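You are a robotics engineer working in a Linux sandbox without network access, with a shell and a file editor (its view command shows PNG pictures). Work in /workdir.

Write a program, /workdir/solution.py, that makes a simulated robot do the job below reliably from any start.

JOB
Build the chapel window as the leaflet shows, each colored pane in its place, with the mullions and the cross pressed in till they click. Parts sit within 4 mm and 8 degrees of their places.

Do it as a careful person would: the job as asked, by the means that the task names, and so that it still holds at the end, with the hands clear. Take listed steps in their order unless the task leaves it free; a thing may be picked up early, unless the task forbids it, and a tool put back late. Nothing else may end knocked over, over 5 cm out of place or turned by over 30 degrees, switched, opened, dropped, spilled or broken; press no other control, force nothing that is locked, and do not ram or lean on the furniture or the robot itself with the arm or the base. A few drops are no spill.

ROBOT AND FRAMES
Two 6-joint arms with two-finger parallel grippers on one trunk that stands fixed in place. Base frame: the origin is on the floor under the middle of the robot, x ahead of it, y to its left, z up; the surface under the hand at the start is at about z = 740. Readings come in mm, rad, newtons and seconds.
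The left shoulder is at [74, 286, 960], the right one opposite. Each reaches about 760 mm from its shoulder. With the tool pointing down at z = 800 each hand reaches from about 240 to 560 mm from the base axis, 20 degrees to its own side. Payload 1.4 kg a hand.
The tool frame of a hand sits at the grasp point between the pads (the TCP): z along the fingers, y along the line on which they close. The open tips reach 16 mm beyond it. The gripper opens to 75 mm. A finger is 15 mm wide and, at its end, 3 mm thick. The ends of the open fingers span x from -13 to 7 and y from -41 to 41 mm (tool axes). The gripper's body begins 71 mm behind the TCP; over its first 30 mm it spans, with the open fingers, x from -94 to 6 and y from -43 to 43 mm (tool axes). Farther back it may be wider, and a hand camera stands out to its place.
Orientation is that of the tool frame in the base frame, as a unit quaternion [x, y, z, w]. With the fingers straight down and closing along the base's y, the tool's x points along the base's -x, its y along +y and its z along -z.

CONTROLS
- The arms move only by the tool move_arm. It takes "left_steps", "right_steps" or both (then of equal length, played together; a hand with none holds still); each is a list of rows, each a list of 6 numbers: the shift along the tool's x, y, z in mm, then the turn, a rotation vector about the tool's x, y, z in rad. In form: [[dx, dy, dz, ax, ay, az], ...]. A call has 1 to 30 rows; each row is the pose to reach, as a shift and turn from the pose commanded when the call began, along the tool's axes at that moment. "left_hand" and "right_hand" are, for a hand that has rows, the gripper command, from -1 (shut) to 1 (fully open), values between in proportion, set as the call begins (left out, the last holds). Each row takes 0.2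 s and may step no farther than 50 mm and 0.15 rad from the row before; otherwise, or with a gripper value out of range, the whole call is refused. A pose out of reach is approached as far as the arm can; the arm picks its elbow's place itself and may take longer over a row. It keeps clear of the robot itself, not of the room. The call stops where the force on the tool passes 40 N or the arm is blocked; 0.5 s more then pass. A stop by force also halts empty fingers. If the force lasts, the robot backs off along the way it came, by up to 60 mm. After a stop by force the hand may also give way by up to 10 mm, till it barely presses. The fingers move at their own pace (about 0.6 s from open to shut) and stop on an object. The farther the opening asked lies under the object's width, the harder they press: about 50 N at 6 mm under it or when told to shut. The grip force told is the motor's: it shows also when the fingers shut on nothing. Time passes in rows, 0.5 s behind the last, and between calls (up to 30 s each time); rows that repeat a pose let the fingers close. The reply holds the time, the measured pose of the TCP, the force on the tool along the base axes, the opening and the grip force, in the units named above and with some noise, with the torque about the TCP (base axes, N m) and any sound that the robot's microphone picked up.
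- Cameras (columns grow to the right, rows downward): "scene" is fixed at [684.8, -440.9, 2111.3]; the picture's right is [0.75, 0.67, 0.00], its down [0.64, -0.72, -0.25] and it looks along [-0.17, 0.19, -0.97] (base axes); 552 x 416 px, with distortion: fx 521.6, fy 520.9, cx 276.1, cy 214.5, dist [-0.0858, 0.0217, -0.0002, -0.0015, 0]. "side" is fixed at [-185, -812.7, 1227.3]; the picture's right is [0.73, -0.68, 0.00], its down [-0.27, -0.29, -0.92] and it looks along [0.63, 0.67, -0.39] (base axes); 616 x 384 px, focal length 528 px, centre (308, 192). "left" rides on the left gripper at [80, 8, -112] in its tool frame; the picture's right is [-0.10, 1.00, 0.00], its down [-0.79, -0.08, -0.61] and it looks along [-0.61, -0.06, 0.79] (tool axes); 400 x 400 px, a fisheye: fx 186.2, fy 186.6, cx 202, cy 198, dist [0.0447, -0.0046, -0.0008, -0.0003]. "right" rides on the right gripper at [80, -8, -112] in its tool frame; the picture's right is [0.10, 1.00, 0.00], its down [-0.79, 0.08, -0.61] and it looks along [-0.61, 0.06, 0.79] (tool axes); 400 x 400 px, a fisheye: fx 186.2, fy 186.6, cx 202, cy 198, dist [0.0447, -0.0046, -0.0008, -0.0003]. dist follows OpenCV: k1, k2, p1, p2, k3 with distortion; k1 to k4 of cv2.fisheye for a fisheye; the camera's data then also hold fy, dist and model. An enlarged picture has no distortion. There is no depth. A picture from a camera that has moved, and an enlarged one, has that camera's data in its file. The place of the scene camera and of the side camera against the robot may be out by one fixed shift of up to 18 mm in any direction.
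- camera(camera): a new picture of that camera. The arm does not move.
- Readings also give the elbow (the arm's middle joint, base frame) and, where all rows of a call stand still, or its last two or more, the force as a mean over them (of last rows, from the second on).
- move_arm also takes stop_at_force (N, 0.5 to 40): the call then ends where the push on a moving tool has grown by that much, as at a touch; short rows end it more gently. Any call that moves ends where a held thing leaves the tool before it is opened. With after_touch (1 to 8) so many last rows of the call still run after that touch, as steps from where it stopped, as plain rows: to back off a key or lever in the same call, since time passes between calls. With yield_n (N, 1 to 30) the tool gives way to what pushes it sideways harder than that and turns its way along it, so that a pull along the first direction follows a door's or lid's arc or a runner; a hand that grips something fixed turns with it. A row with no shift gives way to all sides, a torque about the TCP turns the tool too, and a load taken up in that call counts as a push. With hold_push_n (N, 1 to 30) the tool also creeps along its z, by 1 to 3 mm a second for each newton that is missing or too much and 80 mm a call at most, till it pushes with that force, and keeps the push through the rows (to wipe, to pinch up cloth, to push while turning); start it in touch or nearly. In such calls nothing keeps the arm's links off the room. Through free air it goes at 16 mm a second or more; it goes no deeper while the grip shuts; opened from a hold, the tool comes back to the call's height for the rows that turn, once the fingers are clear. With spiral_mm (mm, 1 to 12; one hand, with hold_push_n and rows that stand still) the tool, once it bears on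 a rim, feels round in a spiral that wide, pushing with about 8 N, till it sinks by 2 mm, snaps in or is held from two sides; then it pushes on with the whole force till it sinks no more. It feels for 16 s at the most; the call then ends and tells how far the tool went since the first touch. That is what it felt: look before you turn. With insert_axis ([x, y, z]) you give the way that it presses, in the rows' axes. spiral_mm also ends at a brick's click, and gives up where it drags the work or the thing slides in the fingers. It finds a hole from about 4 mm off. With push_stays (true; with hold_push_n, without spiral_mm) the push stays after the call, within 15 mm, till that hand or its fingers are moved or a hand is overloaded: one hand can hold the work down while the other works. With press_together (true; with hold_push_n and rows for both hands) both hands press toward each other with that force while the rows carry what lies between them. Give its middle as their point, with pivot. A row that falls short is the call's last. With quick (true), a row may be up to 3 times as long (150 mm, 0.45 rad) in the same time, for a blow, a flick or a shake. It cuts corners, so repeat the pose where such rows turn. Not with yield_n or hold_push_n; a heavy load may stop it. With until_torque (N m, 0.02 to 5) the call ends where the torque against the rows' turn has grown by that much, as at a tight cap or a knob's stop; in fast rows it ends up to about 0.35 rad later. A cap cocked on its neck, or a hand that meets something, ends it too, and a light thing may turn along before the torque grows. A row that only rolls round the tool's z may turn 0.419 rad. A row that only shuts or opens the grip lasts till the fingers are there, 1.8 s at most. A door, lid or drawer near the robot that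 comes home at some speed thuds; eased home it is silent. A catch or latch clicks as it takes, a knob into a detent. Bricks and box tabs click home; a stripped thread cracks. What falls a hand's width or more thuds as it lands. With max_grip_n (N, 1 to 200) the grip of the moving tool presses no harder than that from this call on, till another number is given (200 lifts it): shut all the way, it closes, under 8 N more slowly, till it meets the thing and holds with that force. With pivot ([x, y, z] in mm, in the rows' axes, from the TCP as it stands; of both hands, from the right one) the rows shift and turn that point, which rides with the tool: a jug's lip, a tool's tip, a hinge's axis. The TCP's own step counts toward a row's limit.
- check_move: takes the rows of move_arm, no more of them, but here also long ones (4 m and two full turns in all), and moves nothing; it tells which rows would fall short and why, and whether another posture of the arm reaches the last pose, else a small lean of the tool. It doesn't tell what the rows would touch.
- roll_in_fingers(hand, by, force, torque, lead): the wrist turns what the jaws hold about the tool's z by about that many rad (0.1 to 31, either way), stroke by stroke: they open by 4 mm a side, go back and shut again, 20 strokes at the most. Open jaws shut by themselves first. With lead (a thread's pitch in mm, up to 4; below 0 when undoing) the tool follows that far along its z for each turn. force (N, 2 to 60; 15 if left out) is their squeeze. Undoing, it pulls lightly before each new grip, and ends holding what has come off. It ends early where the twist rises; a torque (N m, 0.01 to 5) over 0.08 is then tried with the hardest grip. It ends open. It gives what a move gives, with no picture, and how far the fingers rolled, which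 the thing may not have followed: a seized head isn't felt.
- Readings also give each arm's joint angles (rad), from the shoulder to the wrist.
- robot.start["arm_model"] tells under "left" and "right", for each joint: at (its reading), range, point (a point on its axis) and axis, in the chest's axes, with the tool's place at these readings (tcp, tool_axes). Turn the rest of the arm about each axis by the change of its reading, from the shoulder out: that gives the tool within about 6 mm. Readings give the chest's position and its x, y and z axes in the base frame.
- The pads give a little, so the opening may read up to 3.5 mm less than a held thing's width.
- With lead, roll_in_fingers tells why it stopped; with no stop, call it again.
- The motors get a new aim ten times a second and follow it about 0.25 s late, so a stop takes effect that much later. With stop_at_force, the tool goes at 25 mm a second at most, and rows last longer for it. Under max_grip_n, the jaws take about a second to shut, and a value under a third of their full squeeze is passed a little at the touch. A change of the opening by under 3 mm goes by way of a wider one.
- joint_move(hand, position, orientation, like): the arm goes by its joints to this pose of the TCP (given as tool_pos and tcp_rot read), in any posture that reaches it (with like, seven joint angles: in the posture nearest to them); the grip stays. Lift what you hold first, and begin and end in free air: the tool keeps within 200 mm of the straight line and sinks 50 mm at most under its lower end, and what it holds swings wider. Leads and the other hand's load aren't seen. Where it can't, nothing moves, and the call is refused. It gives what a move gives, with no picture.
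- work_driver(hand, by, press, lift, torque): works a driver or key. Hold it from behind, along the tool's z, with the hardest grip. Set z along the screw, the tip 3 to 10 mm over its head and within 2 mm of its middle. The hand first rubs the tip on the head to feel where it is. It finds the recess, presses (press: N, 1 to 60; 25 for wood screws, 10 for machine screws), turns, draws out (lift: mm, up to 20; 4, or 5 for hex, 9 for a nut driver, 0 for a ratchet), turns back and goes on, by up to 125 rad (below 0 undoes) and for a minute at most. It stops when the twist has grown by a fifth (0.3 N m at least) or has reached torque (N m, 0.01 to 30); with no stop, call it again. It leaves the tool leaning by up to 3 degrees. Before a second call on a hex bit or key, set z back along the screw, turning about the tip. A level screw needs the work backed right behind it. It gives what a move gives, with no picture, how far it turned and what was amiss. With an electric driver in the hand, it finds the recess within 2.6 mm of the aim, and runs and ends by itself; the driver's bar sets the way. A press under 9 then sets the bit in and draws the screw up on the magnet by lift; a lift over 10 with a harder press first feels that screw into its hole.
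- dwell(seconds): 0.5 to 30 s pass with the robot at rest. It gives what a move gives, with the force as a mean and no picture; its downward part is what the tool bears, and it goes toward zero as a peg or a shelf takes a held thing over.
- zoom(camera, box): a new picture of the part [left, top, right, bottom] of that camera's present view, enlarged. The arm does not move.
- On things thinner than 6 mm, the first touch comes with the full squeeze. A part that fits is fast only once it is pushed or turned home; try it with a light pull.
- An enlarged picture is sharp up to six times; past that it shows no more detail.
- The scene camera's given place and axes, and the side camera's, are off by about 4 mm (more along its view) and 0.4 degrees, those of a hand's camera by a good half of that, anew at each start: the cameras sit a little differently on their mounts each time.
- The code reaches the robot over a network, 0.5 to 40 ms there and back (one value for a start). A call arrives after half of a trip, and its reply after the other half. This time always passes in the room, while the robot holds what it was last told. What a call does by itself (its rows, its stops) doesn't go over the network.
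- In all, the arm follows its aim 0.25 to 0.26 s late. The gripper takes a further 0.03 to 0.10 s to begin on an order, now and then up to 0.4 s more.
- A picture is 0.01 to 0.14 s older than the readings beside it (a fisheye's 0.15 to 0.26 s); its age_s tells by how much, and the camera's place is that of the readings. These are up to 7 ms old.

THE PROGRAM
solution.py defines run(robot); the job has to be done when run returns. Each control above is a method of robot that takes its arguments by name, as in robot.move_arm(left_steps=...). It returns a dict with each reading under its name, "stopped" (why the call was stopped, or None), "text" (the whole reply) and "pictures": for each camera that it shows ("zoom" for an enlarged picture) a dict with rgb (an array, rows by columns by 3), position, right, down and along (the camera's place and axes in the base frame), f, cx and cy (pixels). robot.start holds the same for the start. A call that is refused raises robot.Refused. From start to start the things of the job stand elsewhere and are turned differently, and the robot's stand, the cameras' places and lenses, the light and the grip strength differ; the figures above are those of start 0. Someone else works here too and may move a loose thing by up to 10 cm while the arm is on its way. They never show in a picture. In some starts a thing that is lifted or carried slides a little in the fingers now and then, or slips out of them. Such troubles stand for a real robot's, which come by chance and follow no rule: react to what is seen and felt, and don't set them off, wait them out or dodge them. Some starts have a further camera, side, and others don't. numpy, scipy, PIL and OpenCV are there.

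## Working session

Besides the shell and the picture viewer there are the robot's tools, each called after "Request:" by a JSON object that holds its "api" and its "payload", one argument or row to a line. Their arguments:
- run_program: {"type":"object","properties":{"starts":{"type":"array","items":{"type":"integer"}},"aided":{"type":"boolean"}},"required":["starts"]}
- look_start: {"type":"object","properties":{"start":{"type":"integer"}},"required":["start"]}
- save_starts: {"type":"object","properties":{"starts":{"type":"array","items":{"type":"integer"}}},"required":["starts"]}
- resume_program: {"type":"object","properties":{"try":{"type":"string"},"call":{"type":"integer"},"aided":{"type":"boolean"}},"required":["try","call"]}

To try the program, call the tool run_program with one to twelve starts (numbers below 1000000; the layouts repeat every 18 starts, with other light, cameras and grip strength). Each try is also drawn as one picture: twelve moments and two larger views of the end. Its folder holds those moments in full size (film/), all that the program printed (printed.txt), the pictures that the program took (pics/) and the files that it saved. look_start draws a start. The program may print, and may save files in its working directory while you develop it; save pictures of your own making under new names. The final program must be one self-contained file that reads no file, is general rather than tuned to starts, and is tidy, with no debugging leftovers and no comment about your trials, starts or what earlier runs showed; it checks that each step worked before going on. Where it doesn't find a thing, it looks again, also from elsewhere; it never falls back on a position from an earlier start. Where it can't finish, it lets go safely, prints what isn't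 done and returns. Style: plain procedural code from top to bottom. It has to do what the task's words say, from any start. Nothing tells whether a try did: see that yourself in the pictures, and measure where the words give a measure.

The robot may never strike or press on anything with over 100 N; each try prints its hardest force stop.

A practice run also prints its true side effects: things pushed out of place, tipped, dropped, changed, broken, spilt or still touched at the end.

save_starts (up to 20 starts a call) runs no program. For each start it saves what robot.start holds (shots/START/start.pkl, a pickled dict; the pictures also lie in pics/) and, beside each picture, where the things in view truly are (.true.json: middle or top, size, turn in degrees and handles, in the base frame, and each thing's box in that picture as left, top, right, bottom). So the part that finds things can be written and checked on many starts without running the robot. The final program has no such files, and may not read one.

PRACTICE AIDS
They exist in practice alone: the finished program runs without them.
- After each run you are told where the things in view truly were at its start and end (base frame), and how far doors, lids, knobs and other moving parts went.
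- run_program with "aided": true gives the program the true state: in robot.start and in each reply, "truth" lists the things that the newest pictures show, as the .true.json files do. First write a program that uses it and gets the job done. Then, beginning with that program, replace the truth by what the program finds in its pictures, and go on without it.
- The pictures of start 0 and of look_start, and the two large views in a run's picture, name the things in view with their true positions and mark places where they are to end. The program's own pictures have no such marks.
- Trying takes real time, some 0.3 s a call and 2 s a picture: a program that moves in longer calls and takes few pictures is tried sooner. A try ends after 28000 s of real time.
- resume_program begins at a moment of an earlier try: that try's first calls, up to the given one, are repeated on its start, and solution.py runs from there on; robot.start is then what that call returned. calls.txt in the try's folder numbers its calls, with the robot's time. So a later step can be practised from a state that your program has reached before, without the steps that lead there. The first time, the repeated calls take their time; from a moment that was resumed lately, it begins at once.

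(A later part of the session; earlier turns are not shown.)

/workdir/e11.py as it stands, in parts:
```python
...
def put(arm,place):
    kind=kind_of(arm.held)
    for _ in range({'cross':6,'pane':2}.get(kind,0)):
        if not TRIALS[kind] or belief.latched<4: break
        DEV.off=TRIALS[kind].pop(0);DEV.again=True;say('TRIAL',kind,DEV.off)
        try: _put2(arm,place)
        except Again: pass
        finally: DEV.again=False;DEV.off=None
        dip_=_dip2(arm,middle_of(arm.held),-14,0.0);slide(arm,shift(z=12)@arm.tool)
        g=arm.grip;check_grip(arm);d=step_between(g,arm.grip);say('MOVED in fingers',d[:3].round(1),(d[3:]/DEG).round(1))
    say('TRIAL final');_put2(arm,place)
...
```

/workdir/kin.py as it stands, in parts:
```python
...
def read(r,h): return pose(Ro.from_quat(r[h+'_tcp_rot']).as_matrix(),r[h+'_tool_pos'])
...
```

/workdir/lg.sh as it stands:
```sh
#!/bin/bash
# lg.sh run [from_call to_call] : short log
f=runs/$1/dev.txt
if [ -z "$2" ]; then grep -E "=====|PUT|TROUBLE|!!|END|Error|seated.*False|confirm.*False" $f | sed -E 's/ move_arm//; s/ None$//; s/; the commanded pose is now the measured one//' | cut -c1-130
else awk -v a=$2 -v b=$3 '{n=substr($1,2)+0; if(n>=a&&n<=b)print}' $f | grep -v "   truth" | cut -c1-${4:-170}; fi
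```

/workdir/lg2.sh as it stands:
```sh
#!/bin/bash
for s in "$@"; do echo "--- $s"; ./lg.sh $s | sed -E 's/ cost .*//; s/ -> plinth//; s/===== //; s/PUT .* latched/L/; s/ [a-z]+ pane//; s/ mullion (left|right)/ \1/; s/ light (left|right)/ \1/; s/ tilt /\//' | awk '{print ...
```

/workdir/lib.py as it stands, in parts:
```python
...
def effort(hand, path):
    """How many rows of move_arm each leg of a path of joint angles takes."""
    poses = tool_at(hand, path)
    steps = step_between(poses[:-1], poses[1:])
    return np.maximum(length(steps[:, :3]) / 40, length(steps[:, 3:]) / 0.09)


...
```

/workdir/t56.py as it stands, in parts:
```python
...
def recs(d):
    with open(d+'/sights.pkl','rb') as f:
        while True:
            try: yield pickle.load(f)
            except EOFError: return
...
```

```bash
cd /workdir && for s in 59 54 53 55; do echo "--- $s"; grep -E "TRIAL|===== |\] dip |!!|MOVED|TROUBLE|PUT (pane|cross|gable)|END|Error" runs/034_start$s/dev.txt | sed -E 's/\[([0-9]+) [0-9]+s\] +/\1 /; s/ move_arm//; s/ None$//; s/ tilt [0-9.]+ F.*//; s/ cost.*//; s/ in fingers//; s/ -> plinth//; s/ [a-z]+ pane / /' | awk '/TRIAL|=====/{printf "\n"} {printf "%s ; ",$0}' | tr -s ' ' | grep -v "===== mullion" | cut -c1-260 | head -34; done
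```

```text
--- 59

52 TRIAL final ; 67 dip 0.8 [ 0.6 0.6 -4.5] ; 68 dip 2.0 [ 0.8 0.8 -10. ] ; 69 !! snap ; 
83 TRIAL final ; 106 dip 0.8 [ 1. -0.2 -3.7] ; 107 dip 2.0 [ 0.6 0.1 -10.3] ; 109 !! snap ; 
124 TRIAL final ; 133 dip 0.8 [ 0.7 0.1 -7.8] ; 136 !! snap ; 
152 TRIAL final ; 167 dip 0.8 [ 1.5 -0.5 -8. ] ; 169 !! snap ; 
173 ===== pane 4 right 56 tilt 40 ; 
186 TRIAL pane (1.6, 0) ; 201 dip 0.0 [ 0.4 -1.1 -2. ] ; 204 dip 0.0 [-0.4 -2.5 9.2] ; 207 MOVED [0. 0.1 0. ] [0. 0. 0.] ; 
207 TRIAL pane (-1.6, 0) ; 218 dip 0.0 [ 0.1 1.6 -0.8] ; 221 !! pop ; 221 dip 0.0 [ 0.2 2. -3.1] ; 224 dip 0.0 [-0.2 1.1 5.5] ; 227 MOVED [0. 0.1 0. ] [-0. 0. 0.] ; 
227 TRIAL final ; 236 dip 0.0 [-0.3 -0.2 -0.8] ; 242 PUT pane 4 latched 3 ; 
269 ===== pane 9 left 5 tilt 40 ; 
287 TRIAL pane (0, 1.2) ; 296 !! pop, pop ; 296 dip 0.0 [ 0.5 -0.5 -7.5] ; 299 dip 0.0 [-1.3 -1. 4.5] ; 302 MOVED [ 0. 0. -0.] [-0. 0. -0.] ; 
302 TRIAL final ; 322 dip 0.0 [ 0.9 0.6 -3. ] ; 325 !! thud ; 334 PUT pane 9 latched 2 ; 
382 ===== pane 2 right 56 tilt 32 ; 
396 TRIAL pane (2.2, 0) ; 410 !! pop ; 410 dip 0.0 [-0.2 -1.7 -0.8] ; 413 dip 0.0 [-0.2 -1.8 -1. ] ; 416 dip 0.0 [-0.3 -3. 10.5] ; 419 MOVED [-0. 0. -0.1] [-0. -0. -0.] ; 
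419 TRIAL final ; 437 dip 0.0 [ 0. 0.7 -5. ] ; 440 !! thud ; 443 PUT pane 2 latched 3 ; 
491 ===== gable gable left 30 tilt 32 ; 
500 TRIAL final ; 512 dip 0.0 [-0.4 0.9 4.8] ; 513 dip 0.0 [-0.6 1.1 4.3] ; 517 PUT gable latched 4 ; 
517 ===== cross cross -> gable left 10 tilt 40 ; 519 TROUBLE the cross stands the other way | missing None [(None, 24.2), (None, 65.4)] ; 
523 ===== cross cross -> gable left 10 tilt 32 ; 
537 TRIAL cross (0, 0) ; 547 dip 0.8 [ 0.4 0.3 -4.4] ; 550 dip 2.0 [ 0.2 -0.1 -5.1] ; 553 dip 0.0 [ 0.1 -0. 8.8] ; 556 MOVED [ 1.1 -0.1 -0.2] [-0.2 -0.5 0. ] ; 
556 TRIAL cross (1.5, 0) ; 568 dip 0.8 [-1.2 0.5 -5.1] ; 571 dip 0.0 [-1.5 0.4 7.1] ; 574 MOVED [ 0. 0. -0.] [-0. -0. -0.] ; 
574 TRIAL cross (-1.5, 0) ; 582 dip 0.8 [ 1.5 -0.7 -4.9] ; 585 dip 0.0 [ 1.2 -1. 9.6] ; 588 MOVED [ 0.7 0. -1.5] [-0.1 -0.9 -0. ] ; 
588 TRIAL cross (0, 1.2) ; 601 dip 0.8 [-0.4 -0.4 -4.9] ; 604 dip 0.0 [-0.8 -0.6 8.5] ; 607 MOVED [ 1. 0. -0.2] [-0.1 -0.7 0.1] ; 
607 TRIAL cross (2.5, 0) ; 627 dip 0.8 [ -1.5 -0.1 -10.7] ; 630 dip 0.0 [-1.8 -0.2 0.1] ; 633 MOVED [-0. 0. -0.] [-0. 0. -0.] ; 
633 TRIAL cross (-2.5, 0) ; 645 dip 0.8 [ 2.7 -0.1 -3.7] ; 648 dip 2.0 [ 2.8 0. -4.1] ; 661 dip 0.8 [-0.1 0.5 -4.7] ; 664 dip 2.0 [-0.5 0.5 -5.8] ; 667 dip 0.0 [-0.7 0.1 9.4] ; 670 MOVED [ 0.1 -0. 0. ] [-0. -0. -0.] ; 
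670 TRIAL final ; 679 dip 0.8 [ 0.1 -0.9 -4.4] ; 682 dip 2.0 [-0. -0.6 -5.2] ; 692 !! snap ; 693 PUT cross latched 5 ; 696 END latched 5 filled 9 t 1215.9 ; 
--- 54

51 TRIAL final ; 70 dip 0.8 [-0.5 -0. -7.5] ; 72 !! snap ; 
89 TRIAL final ; 98 dip 0.8 [ 0. -0.8 -8.7] ; 100 !! snap ; 
114 TRIAL final ; 127 dip 0.8 [-0.3 -0.7 -3.9] ; 128 dip 2.0 [-0.6 -0.5 -8.7] ; 130 !! snap ; 
144 TRIAL final ; 158 dip 0.8 [ 0.5 -0.7 -6.3] ; 160 !! snap ; 
164 ===== pane 4 right 56 tilt 40 ; 
177 TRIAL pane (1.6, 0) ; 199 dip 0.0 [0.5 1.9 1.5] ; 202 dip 0.0 [0.7 2.1 0.1] ; 205 dip 0.0 [ 0.2 3.9 14.3] ; 208 MOVED [-0.1 -0. -0. ] [-0. 0. -0.] ; 
208 TRIAL pane (-1.6, 0) ; 221 !! pop, pop ; 221 dip 0.0 [-0.2 -2.7 -4.9] ; 224 dip 0.0 [-1.8 -1.6 6.1] ; 227 MOVED [-0. -0. -0.] [-0. -0. -0.] ; 
227 TRIAL final ; 237 dip 0.0 [ 0.9 0.1 -2.7] ; 243 PUT pane 4 latched 2 ; 
294 ===== pane 9 right 5 tilt 24 ; 
308 TRIAL pane (0, 1.2) ; 325 dip 0.0 [-1. -1.1 -1.2] ; 328 dip 0.0 [-2. 1.4 14.5] ; 331 MOVED [-0. -0. 0.] [-0. 0. 0.] ; 
331 TRIAL pane (2.2, 0) ; 343 !! pop ; 343 dip 0.0 [-2.7 -0.7 -5.5] ; 346 dip 0.0 [-3.5 1.1 8.2] ; 349 MOVED [-0. -0. 0.] [-0. 0. 0.] ; 
349 TRIAL final ; 360 dip 0.0 [-0.5 -0.5 -4.4] ; 363 !! thud ; 369 PUT pane 9 latched 3 ; 
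443 ===== pane 2 right 56 tilt 24 ; 
462 TRIAL pane (-2.2, 0) ; 472 !! pop, pop ; 472 dip 0.0 [ 0.9 -1.6 -4.1] ; 475 dip 0.0 [-0.1 0. 8.7] ; 478 MOVED [-0. 0. -0.] [-0. 0. 0.] ; 
478 TRIAL final ; 492 dip 0.0 [ 0.2 -0.8 -5. ] ; 498 PUT pane 2 latched 2 ; 
543 ===== gable gable right 30 tilt 32 ; 
554 TRIAL final ; 567 dip 0.0 [0.6 1.4 2.6] ; 568 !! pop ; 571 PUT gable latched 3 ; 
572 ===== gable gable -> [ 482. -435.] right 28 tilt 32 ; 593 dip 0.8 [-1.8 -4.4 2.1] ; 594 dip 0.8 [-2.4 -4.2 1.3] ; 
720 ===== gable gable right 28 tilt 32 ; 
734 TRIAL final ; 743 dip 0.0 [-0.4 0.6 1.3] ; 747 PUT gable latched 4 ; 
747 ===== cross cross -> gable right 38 tilt 40 ; 
763 TRIAL cross (0, 0) ; 778 dip 0.8 [ 0. -1.1 -8.2] ; 781 dip 0.0 [-0.4 -0.9 5.7] ; 784 MOVED [ 0.1 -0. 0.2] [0. 0. 0.] ; 
784 TRIAL cross (1.5, 0) ; 796 dip 0.8 [ 0.1 1.3 -6.9] ; 799 dip 0.0 [0.2 1.4 8.5] ; 802 MOVED [ 0.1 -0. 0.2] [0. 0. 0.] ; 
802 TRIAL cross (-1.5, 0) ; 815 dip 0.8 [-0.5 -2.5 -2. ] ; 818 dip 2.0 [-0.8 -2.9 -2.7] ; 837 dip 0.8 [ 0.3 -0.6 -4.3] ; 840 dip 2.0 [ 0.1 -0.8 -4.8] ; 851 dip 0.8 [ 0. 1.2 -8.3] ; 854 dip 0.0 [0.2 1.5 6.8] ; 857 MOVED [ 0. -0. 0.2] [0. 0. 0.] ; 
857 TRIAL cross (0, 1.2) ; 871 dip 0.8 [-0.2 0.3 -8.1] ; 874 dip 0.0 [-1. 0.5 8.2] ; 877 MOVED [ 0. -0. 0.2] [-0. 0. 0.] ; 
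877 TRIAL cross (2.5, 0) ; 893 dip 0.8 [ 0.6 2.3 -11.2] ; 896 dip 0.0 [0.1 2.4 3.2] ; 899 MOVED [ 0.1 -0. 0.1] [0. 0. 0.] ; 
899 TRIAL cross (-2.5, 0) ; 913 dip 0.8 [ 0.2 -2. -2.4] ; 916 dip 2.0 [ 0.5 -2.2 -9.8] ; 919 dip 0.0 [ 0.6 -1.8 5.7] ; 922 MOVED [-0. -0. 0.1] [0. 0. 0.] ; 
922 TRIAL final ; 936 dip 0.8 [ 0.1 0.5 -6.3] ; 949 !! snap ; 950 PUT cross latched 5 ; 953 END latched 5 filled 9 t 1661.2 ; 
--- 53

43 TRIAL final ; 54 dip 0.8 [ 0.3 -0.9 -3.3] ; 55 dip 2.0 [-0.1 -1.4 -8.5] ; 57 !! snap ; 
76 TRIAL final ; 89 dip 0.8 [-0.3 -0.6 -7.3] ; 91 !! snap ; 
104 TRIAL final ; 120 dip 0.8 [-0.4 -0.7 -8.5] ; 122 !! snap ; 123 !! pop ; 
161 TRIAL final ; 173 dip 0.8 [ 0.4 -0.3 -3.2] ; 174 dip 2.0 [ -1.2 -1. -11.2] ; 176 !! snap ; 
180 ===== pane 4 right 56 tilt 32 ; 
195 TRIAL pane (1.6, 0) ; 216 dip 0.0 [-0.4 2.2 2. ] ; 219 dip 0.0 [-0.8 1.9 2.1] ; 222 dip 0.3 [-0.7 2. 2.2] ; 234 !! pop ; 234 dip 0.0 [ 0.1 -0.1 -2.6] ; 237 dip 0.0 [-0.8 1.6 10.3] ; 240 MOVED [ 0. 0.1 -0. ] [ 0. 0. -0.] ; 
240 TRIAL final ; 259 dip 0.0 [-0.5 -0.3 -2.3] ; 265 PUT pane 4 latched 3 ; 
296 ===== pane 9 right 5 tilt 32 ; 
310 TRIAL pane (-1.6, 0) ; 323 dip 0.0 [ 1.6 -0.4 -4.3] ; 326 dip 0.0 [1.4 1.3 5.3] ; 329 MOVED [ 0. -0. 0.] [-0. 0. -0.] ; 
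329 TRIAL pane (0, 1.2) ; 338 !! pop ; 338 dip 0.0 [-0.4 -1.6 -2. ] ; 341 dip 0.0 [-0.8 -0.4 7. ] ; 344 MOVED [0. 0. 0.] [ 0. -0. 0.] ; 
344 TRIAL final ; 354 dip 0.0 [-0.7 -0.8 0.1] ; 357 dip 0.0 [-0.5 -0.9 -0.4] ; 366 PUT pane 9 latched 3 ; 
421 ===== pane 2 right 56 tilt 24 ; 
434 TRIAL pane (2.2, 0) ; 444 dip 0.0 [-0.2 2.6 1.7] ; 447 dip 0.0 [-0.2 2.6 1.7] ; 450 dip 0.3 [0.3 2.8 1.6] ; 462 dip 0.0 [-0.4 -0.2 -0. ] ; 465 dip 0.0 [-0.4 -0.3 -0.2] ; 468 dip 0.0 [-1.1 1.4 12.3] ; 471 MOVED [0. 0. 0.] [-0. -0. -0.] ; 
471 TRIAL pane (-2.2, 0) ; 485 !! pop, pop ; 485 dip 0.0 [ 0.1 -2.8 -5.2] ; 488 dip 0.0 [-0.6 -0.8 9. ] ; 491 MOVED [0. 0. 0.] [-0. -0. -0.] ; 
491 TRIAL final ; 500 dip 0.0 [ 0.9 0.1 -3.4] ; 506 PUT pane 2 latched 2 ; 
550 ===== gable gable right 30 tilt 40 ; 
565 TRIAL final ; 575 dip 0.0 [-0.2 -0.4 -0.2] ; 579 PUT gable latched 4 ; 
579 ===== cross cross -> gable right 10 tilt 56 ; 
594 TRIAL cross (0, 0) ; 606 !! snap, pop ; 606 dip 0.8 [ -1.9 0.7 -12.2] ; 609 dip 0.0 [-2.4 0.8 -2.3] ; 612 MOVED [-0.2 -0.1 11.2] [-0. -0. 0.1] ; 
612 TRIAL cross (1.5, 0) ; 616 TROUBLE the plinth is not where it was | missing plinth [(None, 27.3), ('cross', 9.9)] ; 
628 TRIAL cross (-1.5, 0) ; 635 TROUBLE the plinth is not where it was | missing plinth [(None, 27.3), ('cross', 10.0)] ; 
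648 TRIAL cross (0, 1.2) ; 655 TROUBLE the plinth is not where it was | missing plinth [(None, 27.3), ('cross', 9.7)] ; 687 dip 0.8 [ 31.8 -32.5 73.6] ; 
691 ===== cross cross -> gable right 38 tilt 32 ; 694 TROUBLE the cross is not where it was | missing cross [(None, 27.3), (None, 52.2)] ; 735 TROUBLE cross was not found | missing cross [(None, 27.3), (None, 52.2)] ; 778 TROUBLE cross was not found | missing 
--- 55

47 TRIAL final ; 65 dip 0.8 [-0.4 -0. -8.4] ; 67 !! snap ; 
84 TRIAL final ; 117 dip 0.8 [ 0.1 0.4 -3.9] ; 118 dip 2.0 [ 0.4 1.6 -12.6] ; 120 !! snap ; 
134 TRIAL final ; 143 dip 0.8 [-0.6 0.4 -3.9] ; 144 dip 2.0 [ -0.5 0.6 -11.1] ; 146 !! snap ; 
164 TRIAL final ; 174 dip 0.8 [-0.3 0.2 -4. ] ; 175 dip 2.0 [ -0.8 1.4 -10.8] ; 177 !! snap ; 
181 ===== pane 4 right 56 tilt 40 ; 
194 TRIAL pane (1.6, 0) ; 208 dip 0.0 [ 0.7 -2.3 0.3] ; 211 dip 0.0 [ 0.9 -2.2 0.3] ; 214 dip 0.0 [ 2.3 -2. 11. ] ; 217 MOVED [0.1 0. 0. ] [-0. -0. -0.] ; 
217 TRIAL pane (-1.6, 0) ; 227 dip 0.0 [-0.4 1.1 -2.3] ; 230 dip 0.0 [0.6 0.4 6.8] ; 233 MOVED [-0. 0. -0.] [-0. 0. 0.] ; 
233 TRIAL final ; 241 dip 0.0 [-0.2 0.8 -1.7] ; 244 !! pop ; 247 PUT pane 4 latched 3 ; 
293 ===== pane 9 right 5 tilt 32 ; 
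305 TRIAL pane (0, 1.2) ; 317 !! pop ; 317 dip 0.0 [-0.2 2. -1. ] ; 320 dip 0.0 [0.7 1.2 8.3] ; 323 MOVED [-0. -0. -0.] [-0. -0. 0.] ; 
323 TRIAL final ; 332 dip 0.0 [-0.1 -0.5 0. ] ; 335 dip 0.0 [-0.2 -0.5 -0.1] ; 338 !! thud ; 347 PUT pane 9 latched 3 ; 
377 ===== pane 2 -> [380. 60.] right 56 tilt 24 ; 404 dip 0.8 [ 3. -2.8 2.1] ; 407 dip 0.8 [ 3. -2.9 1.7] ; 
412 ===== pane 2 -> [351. 493.] left 56 tilt 24 ; 436 dip 0.8 [-5.5 0.1 -0.4] ; 439 dip 0.8 [-5.7 -0.1 -0.9] ; 
443 ===== pane 2 left 56 tilt 40 ; 
457 TRIAL pane (2.2, 0) ; 471 !! pop ; 471 dip 0.0 [-1.3 -2.7 0.7] ; 474 dip 0.0 [-1.8 -3. 0.5] ; 477 dip 0.3 [-2. -3.2 0.4] ; 497 dip 0.0 [-0.3 0.1 1.1] ; 500 dip 0.0 [0.8 0.4 0.9] ; 503 dip 0.3 [0.7 0.2 0.3] ; 506 dip 0.0 [ 1.1 -0.9 12.6] ; 509 MOVED [0. 0.1
509 TRIAL final ; 519 dip 0.0 [-0.1 -0.7 2.3] ; 522 dip 0.0 [ 0.5 -0.2 -1.9] ; 525 !! thud ; 528 PUT pane 2 latched 3 ; 
585 ===== gable gable right 30 tilt 40 ; 
600 TRIAL final ; 611 dip 0.0 [ 0.6 -0. 4.7] ; 612 dip 0.0 [ 0.6 -0.7 4.6] ; 616 PUT gable latched 4 ; 
616 ===== cross cross -> gable right 10 tilt 48 ; 
627 TRIAL cross (0, 0) ; 639 dip 0.8 [-0. -0.9 -1.9] ; 642 dip 2.0 [ 0.6 -1.2 -2.5] ; 658 dip 0.8 [ 0.1 0.7 -2.7] ; 661 dip 2.0 [ 1.1 0.4 -3.3] ; 668 dip 0.8 [ 1.8 -0.4 -3.8] ; 671 dip 2.0 [ 2.4 0.3 -4.6] ; 683 dip 0.8 [-1.7 -0.1 -3. ] ; 686 dip 2.0 [-1.8 -0.2
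694 TRIAL cross (1.5, 0) ; 704 dip 0.8 [ 2.5 0.1 -4. ] ; 707 dip 2.0 [ 2.4 0.3 -4.6] ; 714 dip 0.8 [ 0.5 -0.2 -2.7] ; 717 dip 2.0 [ 0.3 -0.9 -3.1] ; 726 dip 0.8 [ 1.7 -0.4 -3.7] ; 729 dip 2.0 [ 2.5 -0.5 -5.2] ; 732 dip 0.0 [ 3.2 -0.3 5.5] ; 735 MOVED [-1.9 -0.
735 TRIAL cross (-1.5, 0) ; 750 dip 0.8 [-1.6 0.1 -1.6] ; 753 dip 2.0 [-1.6 0.1 -1.9] ; 766 dip 0.8 [ 0.6 -0.2 -3.9] ; 769 dip 2.0 [ 0.6 -0.5 -12.6] ; 772 dip 0.0 [ 1.4 -0.6 2.5] ; 775 MOVED [-0. 0. 0.] [-0. 0. 0.] ; 
775 TRIAL cross (0, 1.2) ; 786 dip 0.8 [-0.5 0.8 -2.6] ; 789 !! pop, pop, pop, pop, snap ; 789 dip 2.0 [ -0.8 0.8 -13.2] ; 792 dip 0.0 [-0.5 0.7 -4.6] ; 795 MOVED [ 1.3 -0.1 10.9] [-0.3 -0.1 0.2] ; 
795 TRIAL final ; 799 TROUBLE the plinth is not where it was | missing plinth [(None, 25.3), ('cross', 9.8)] ; 
811 TRIAL final ; 818 TROUBLE the plinth is not where it was | missing plinth [(None, 25.3), ('cross', 9.7)] ; 846 !! None stopped in row 14 (right hand): the arm was blocked (hand on something outside); the commanded pose is now the measured one ; 846 TROUBLE
852 TRIAL final ; 855 !! pop ; 857 TROUBLE the plinth is not where it was | missing plinth [(None, 25.3), ('cross', 9.9)] ; 
870 TRIAL final ; 877 TROUBLE the plinth is not where it was | missing plinth [(None, 25.3), ('cross', 9.9)] ; 907 dip 0.8 [-4.2 1.8 -2.8] ; 910 dip 0.8 [-3.9 1.8 -3.1] ; 
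915 ===== gable gable -> [463. 463.] left 28 tilt 48 ; 919 TROUBLE the plinth is not where it was | missing plinth [(None, 42.1), (None, 19.2)] ; 
931 ===== gable gable -> [605. 442.] left 28 tilt 48 ; 933 TROUBLE the plinth is not where it was | missing plinth [(None, 42.1), (None, 19.2)] ; 
945 ===== gable gable -> [501. 522.] left 28 tilt 48 ; 947 TROUBLE the plinth is not where it was | missing plinth [(None, 42.1), (None, 19.2)] ; 
959 ===== gable gable -> [576. 426.] left 28 tilt 48 ; 961 TROUBLE the plinth is not where it was | missing plinth [(None, 42.1), (None, 19.2)] ; 
973 ===== gable gable -> [541. 513.] left 30 tilt 48 ; 978 END latched 0 filled 8 t 1818.3 ; 
```

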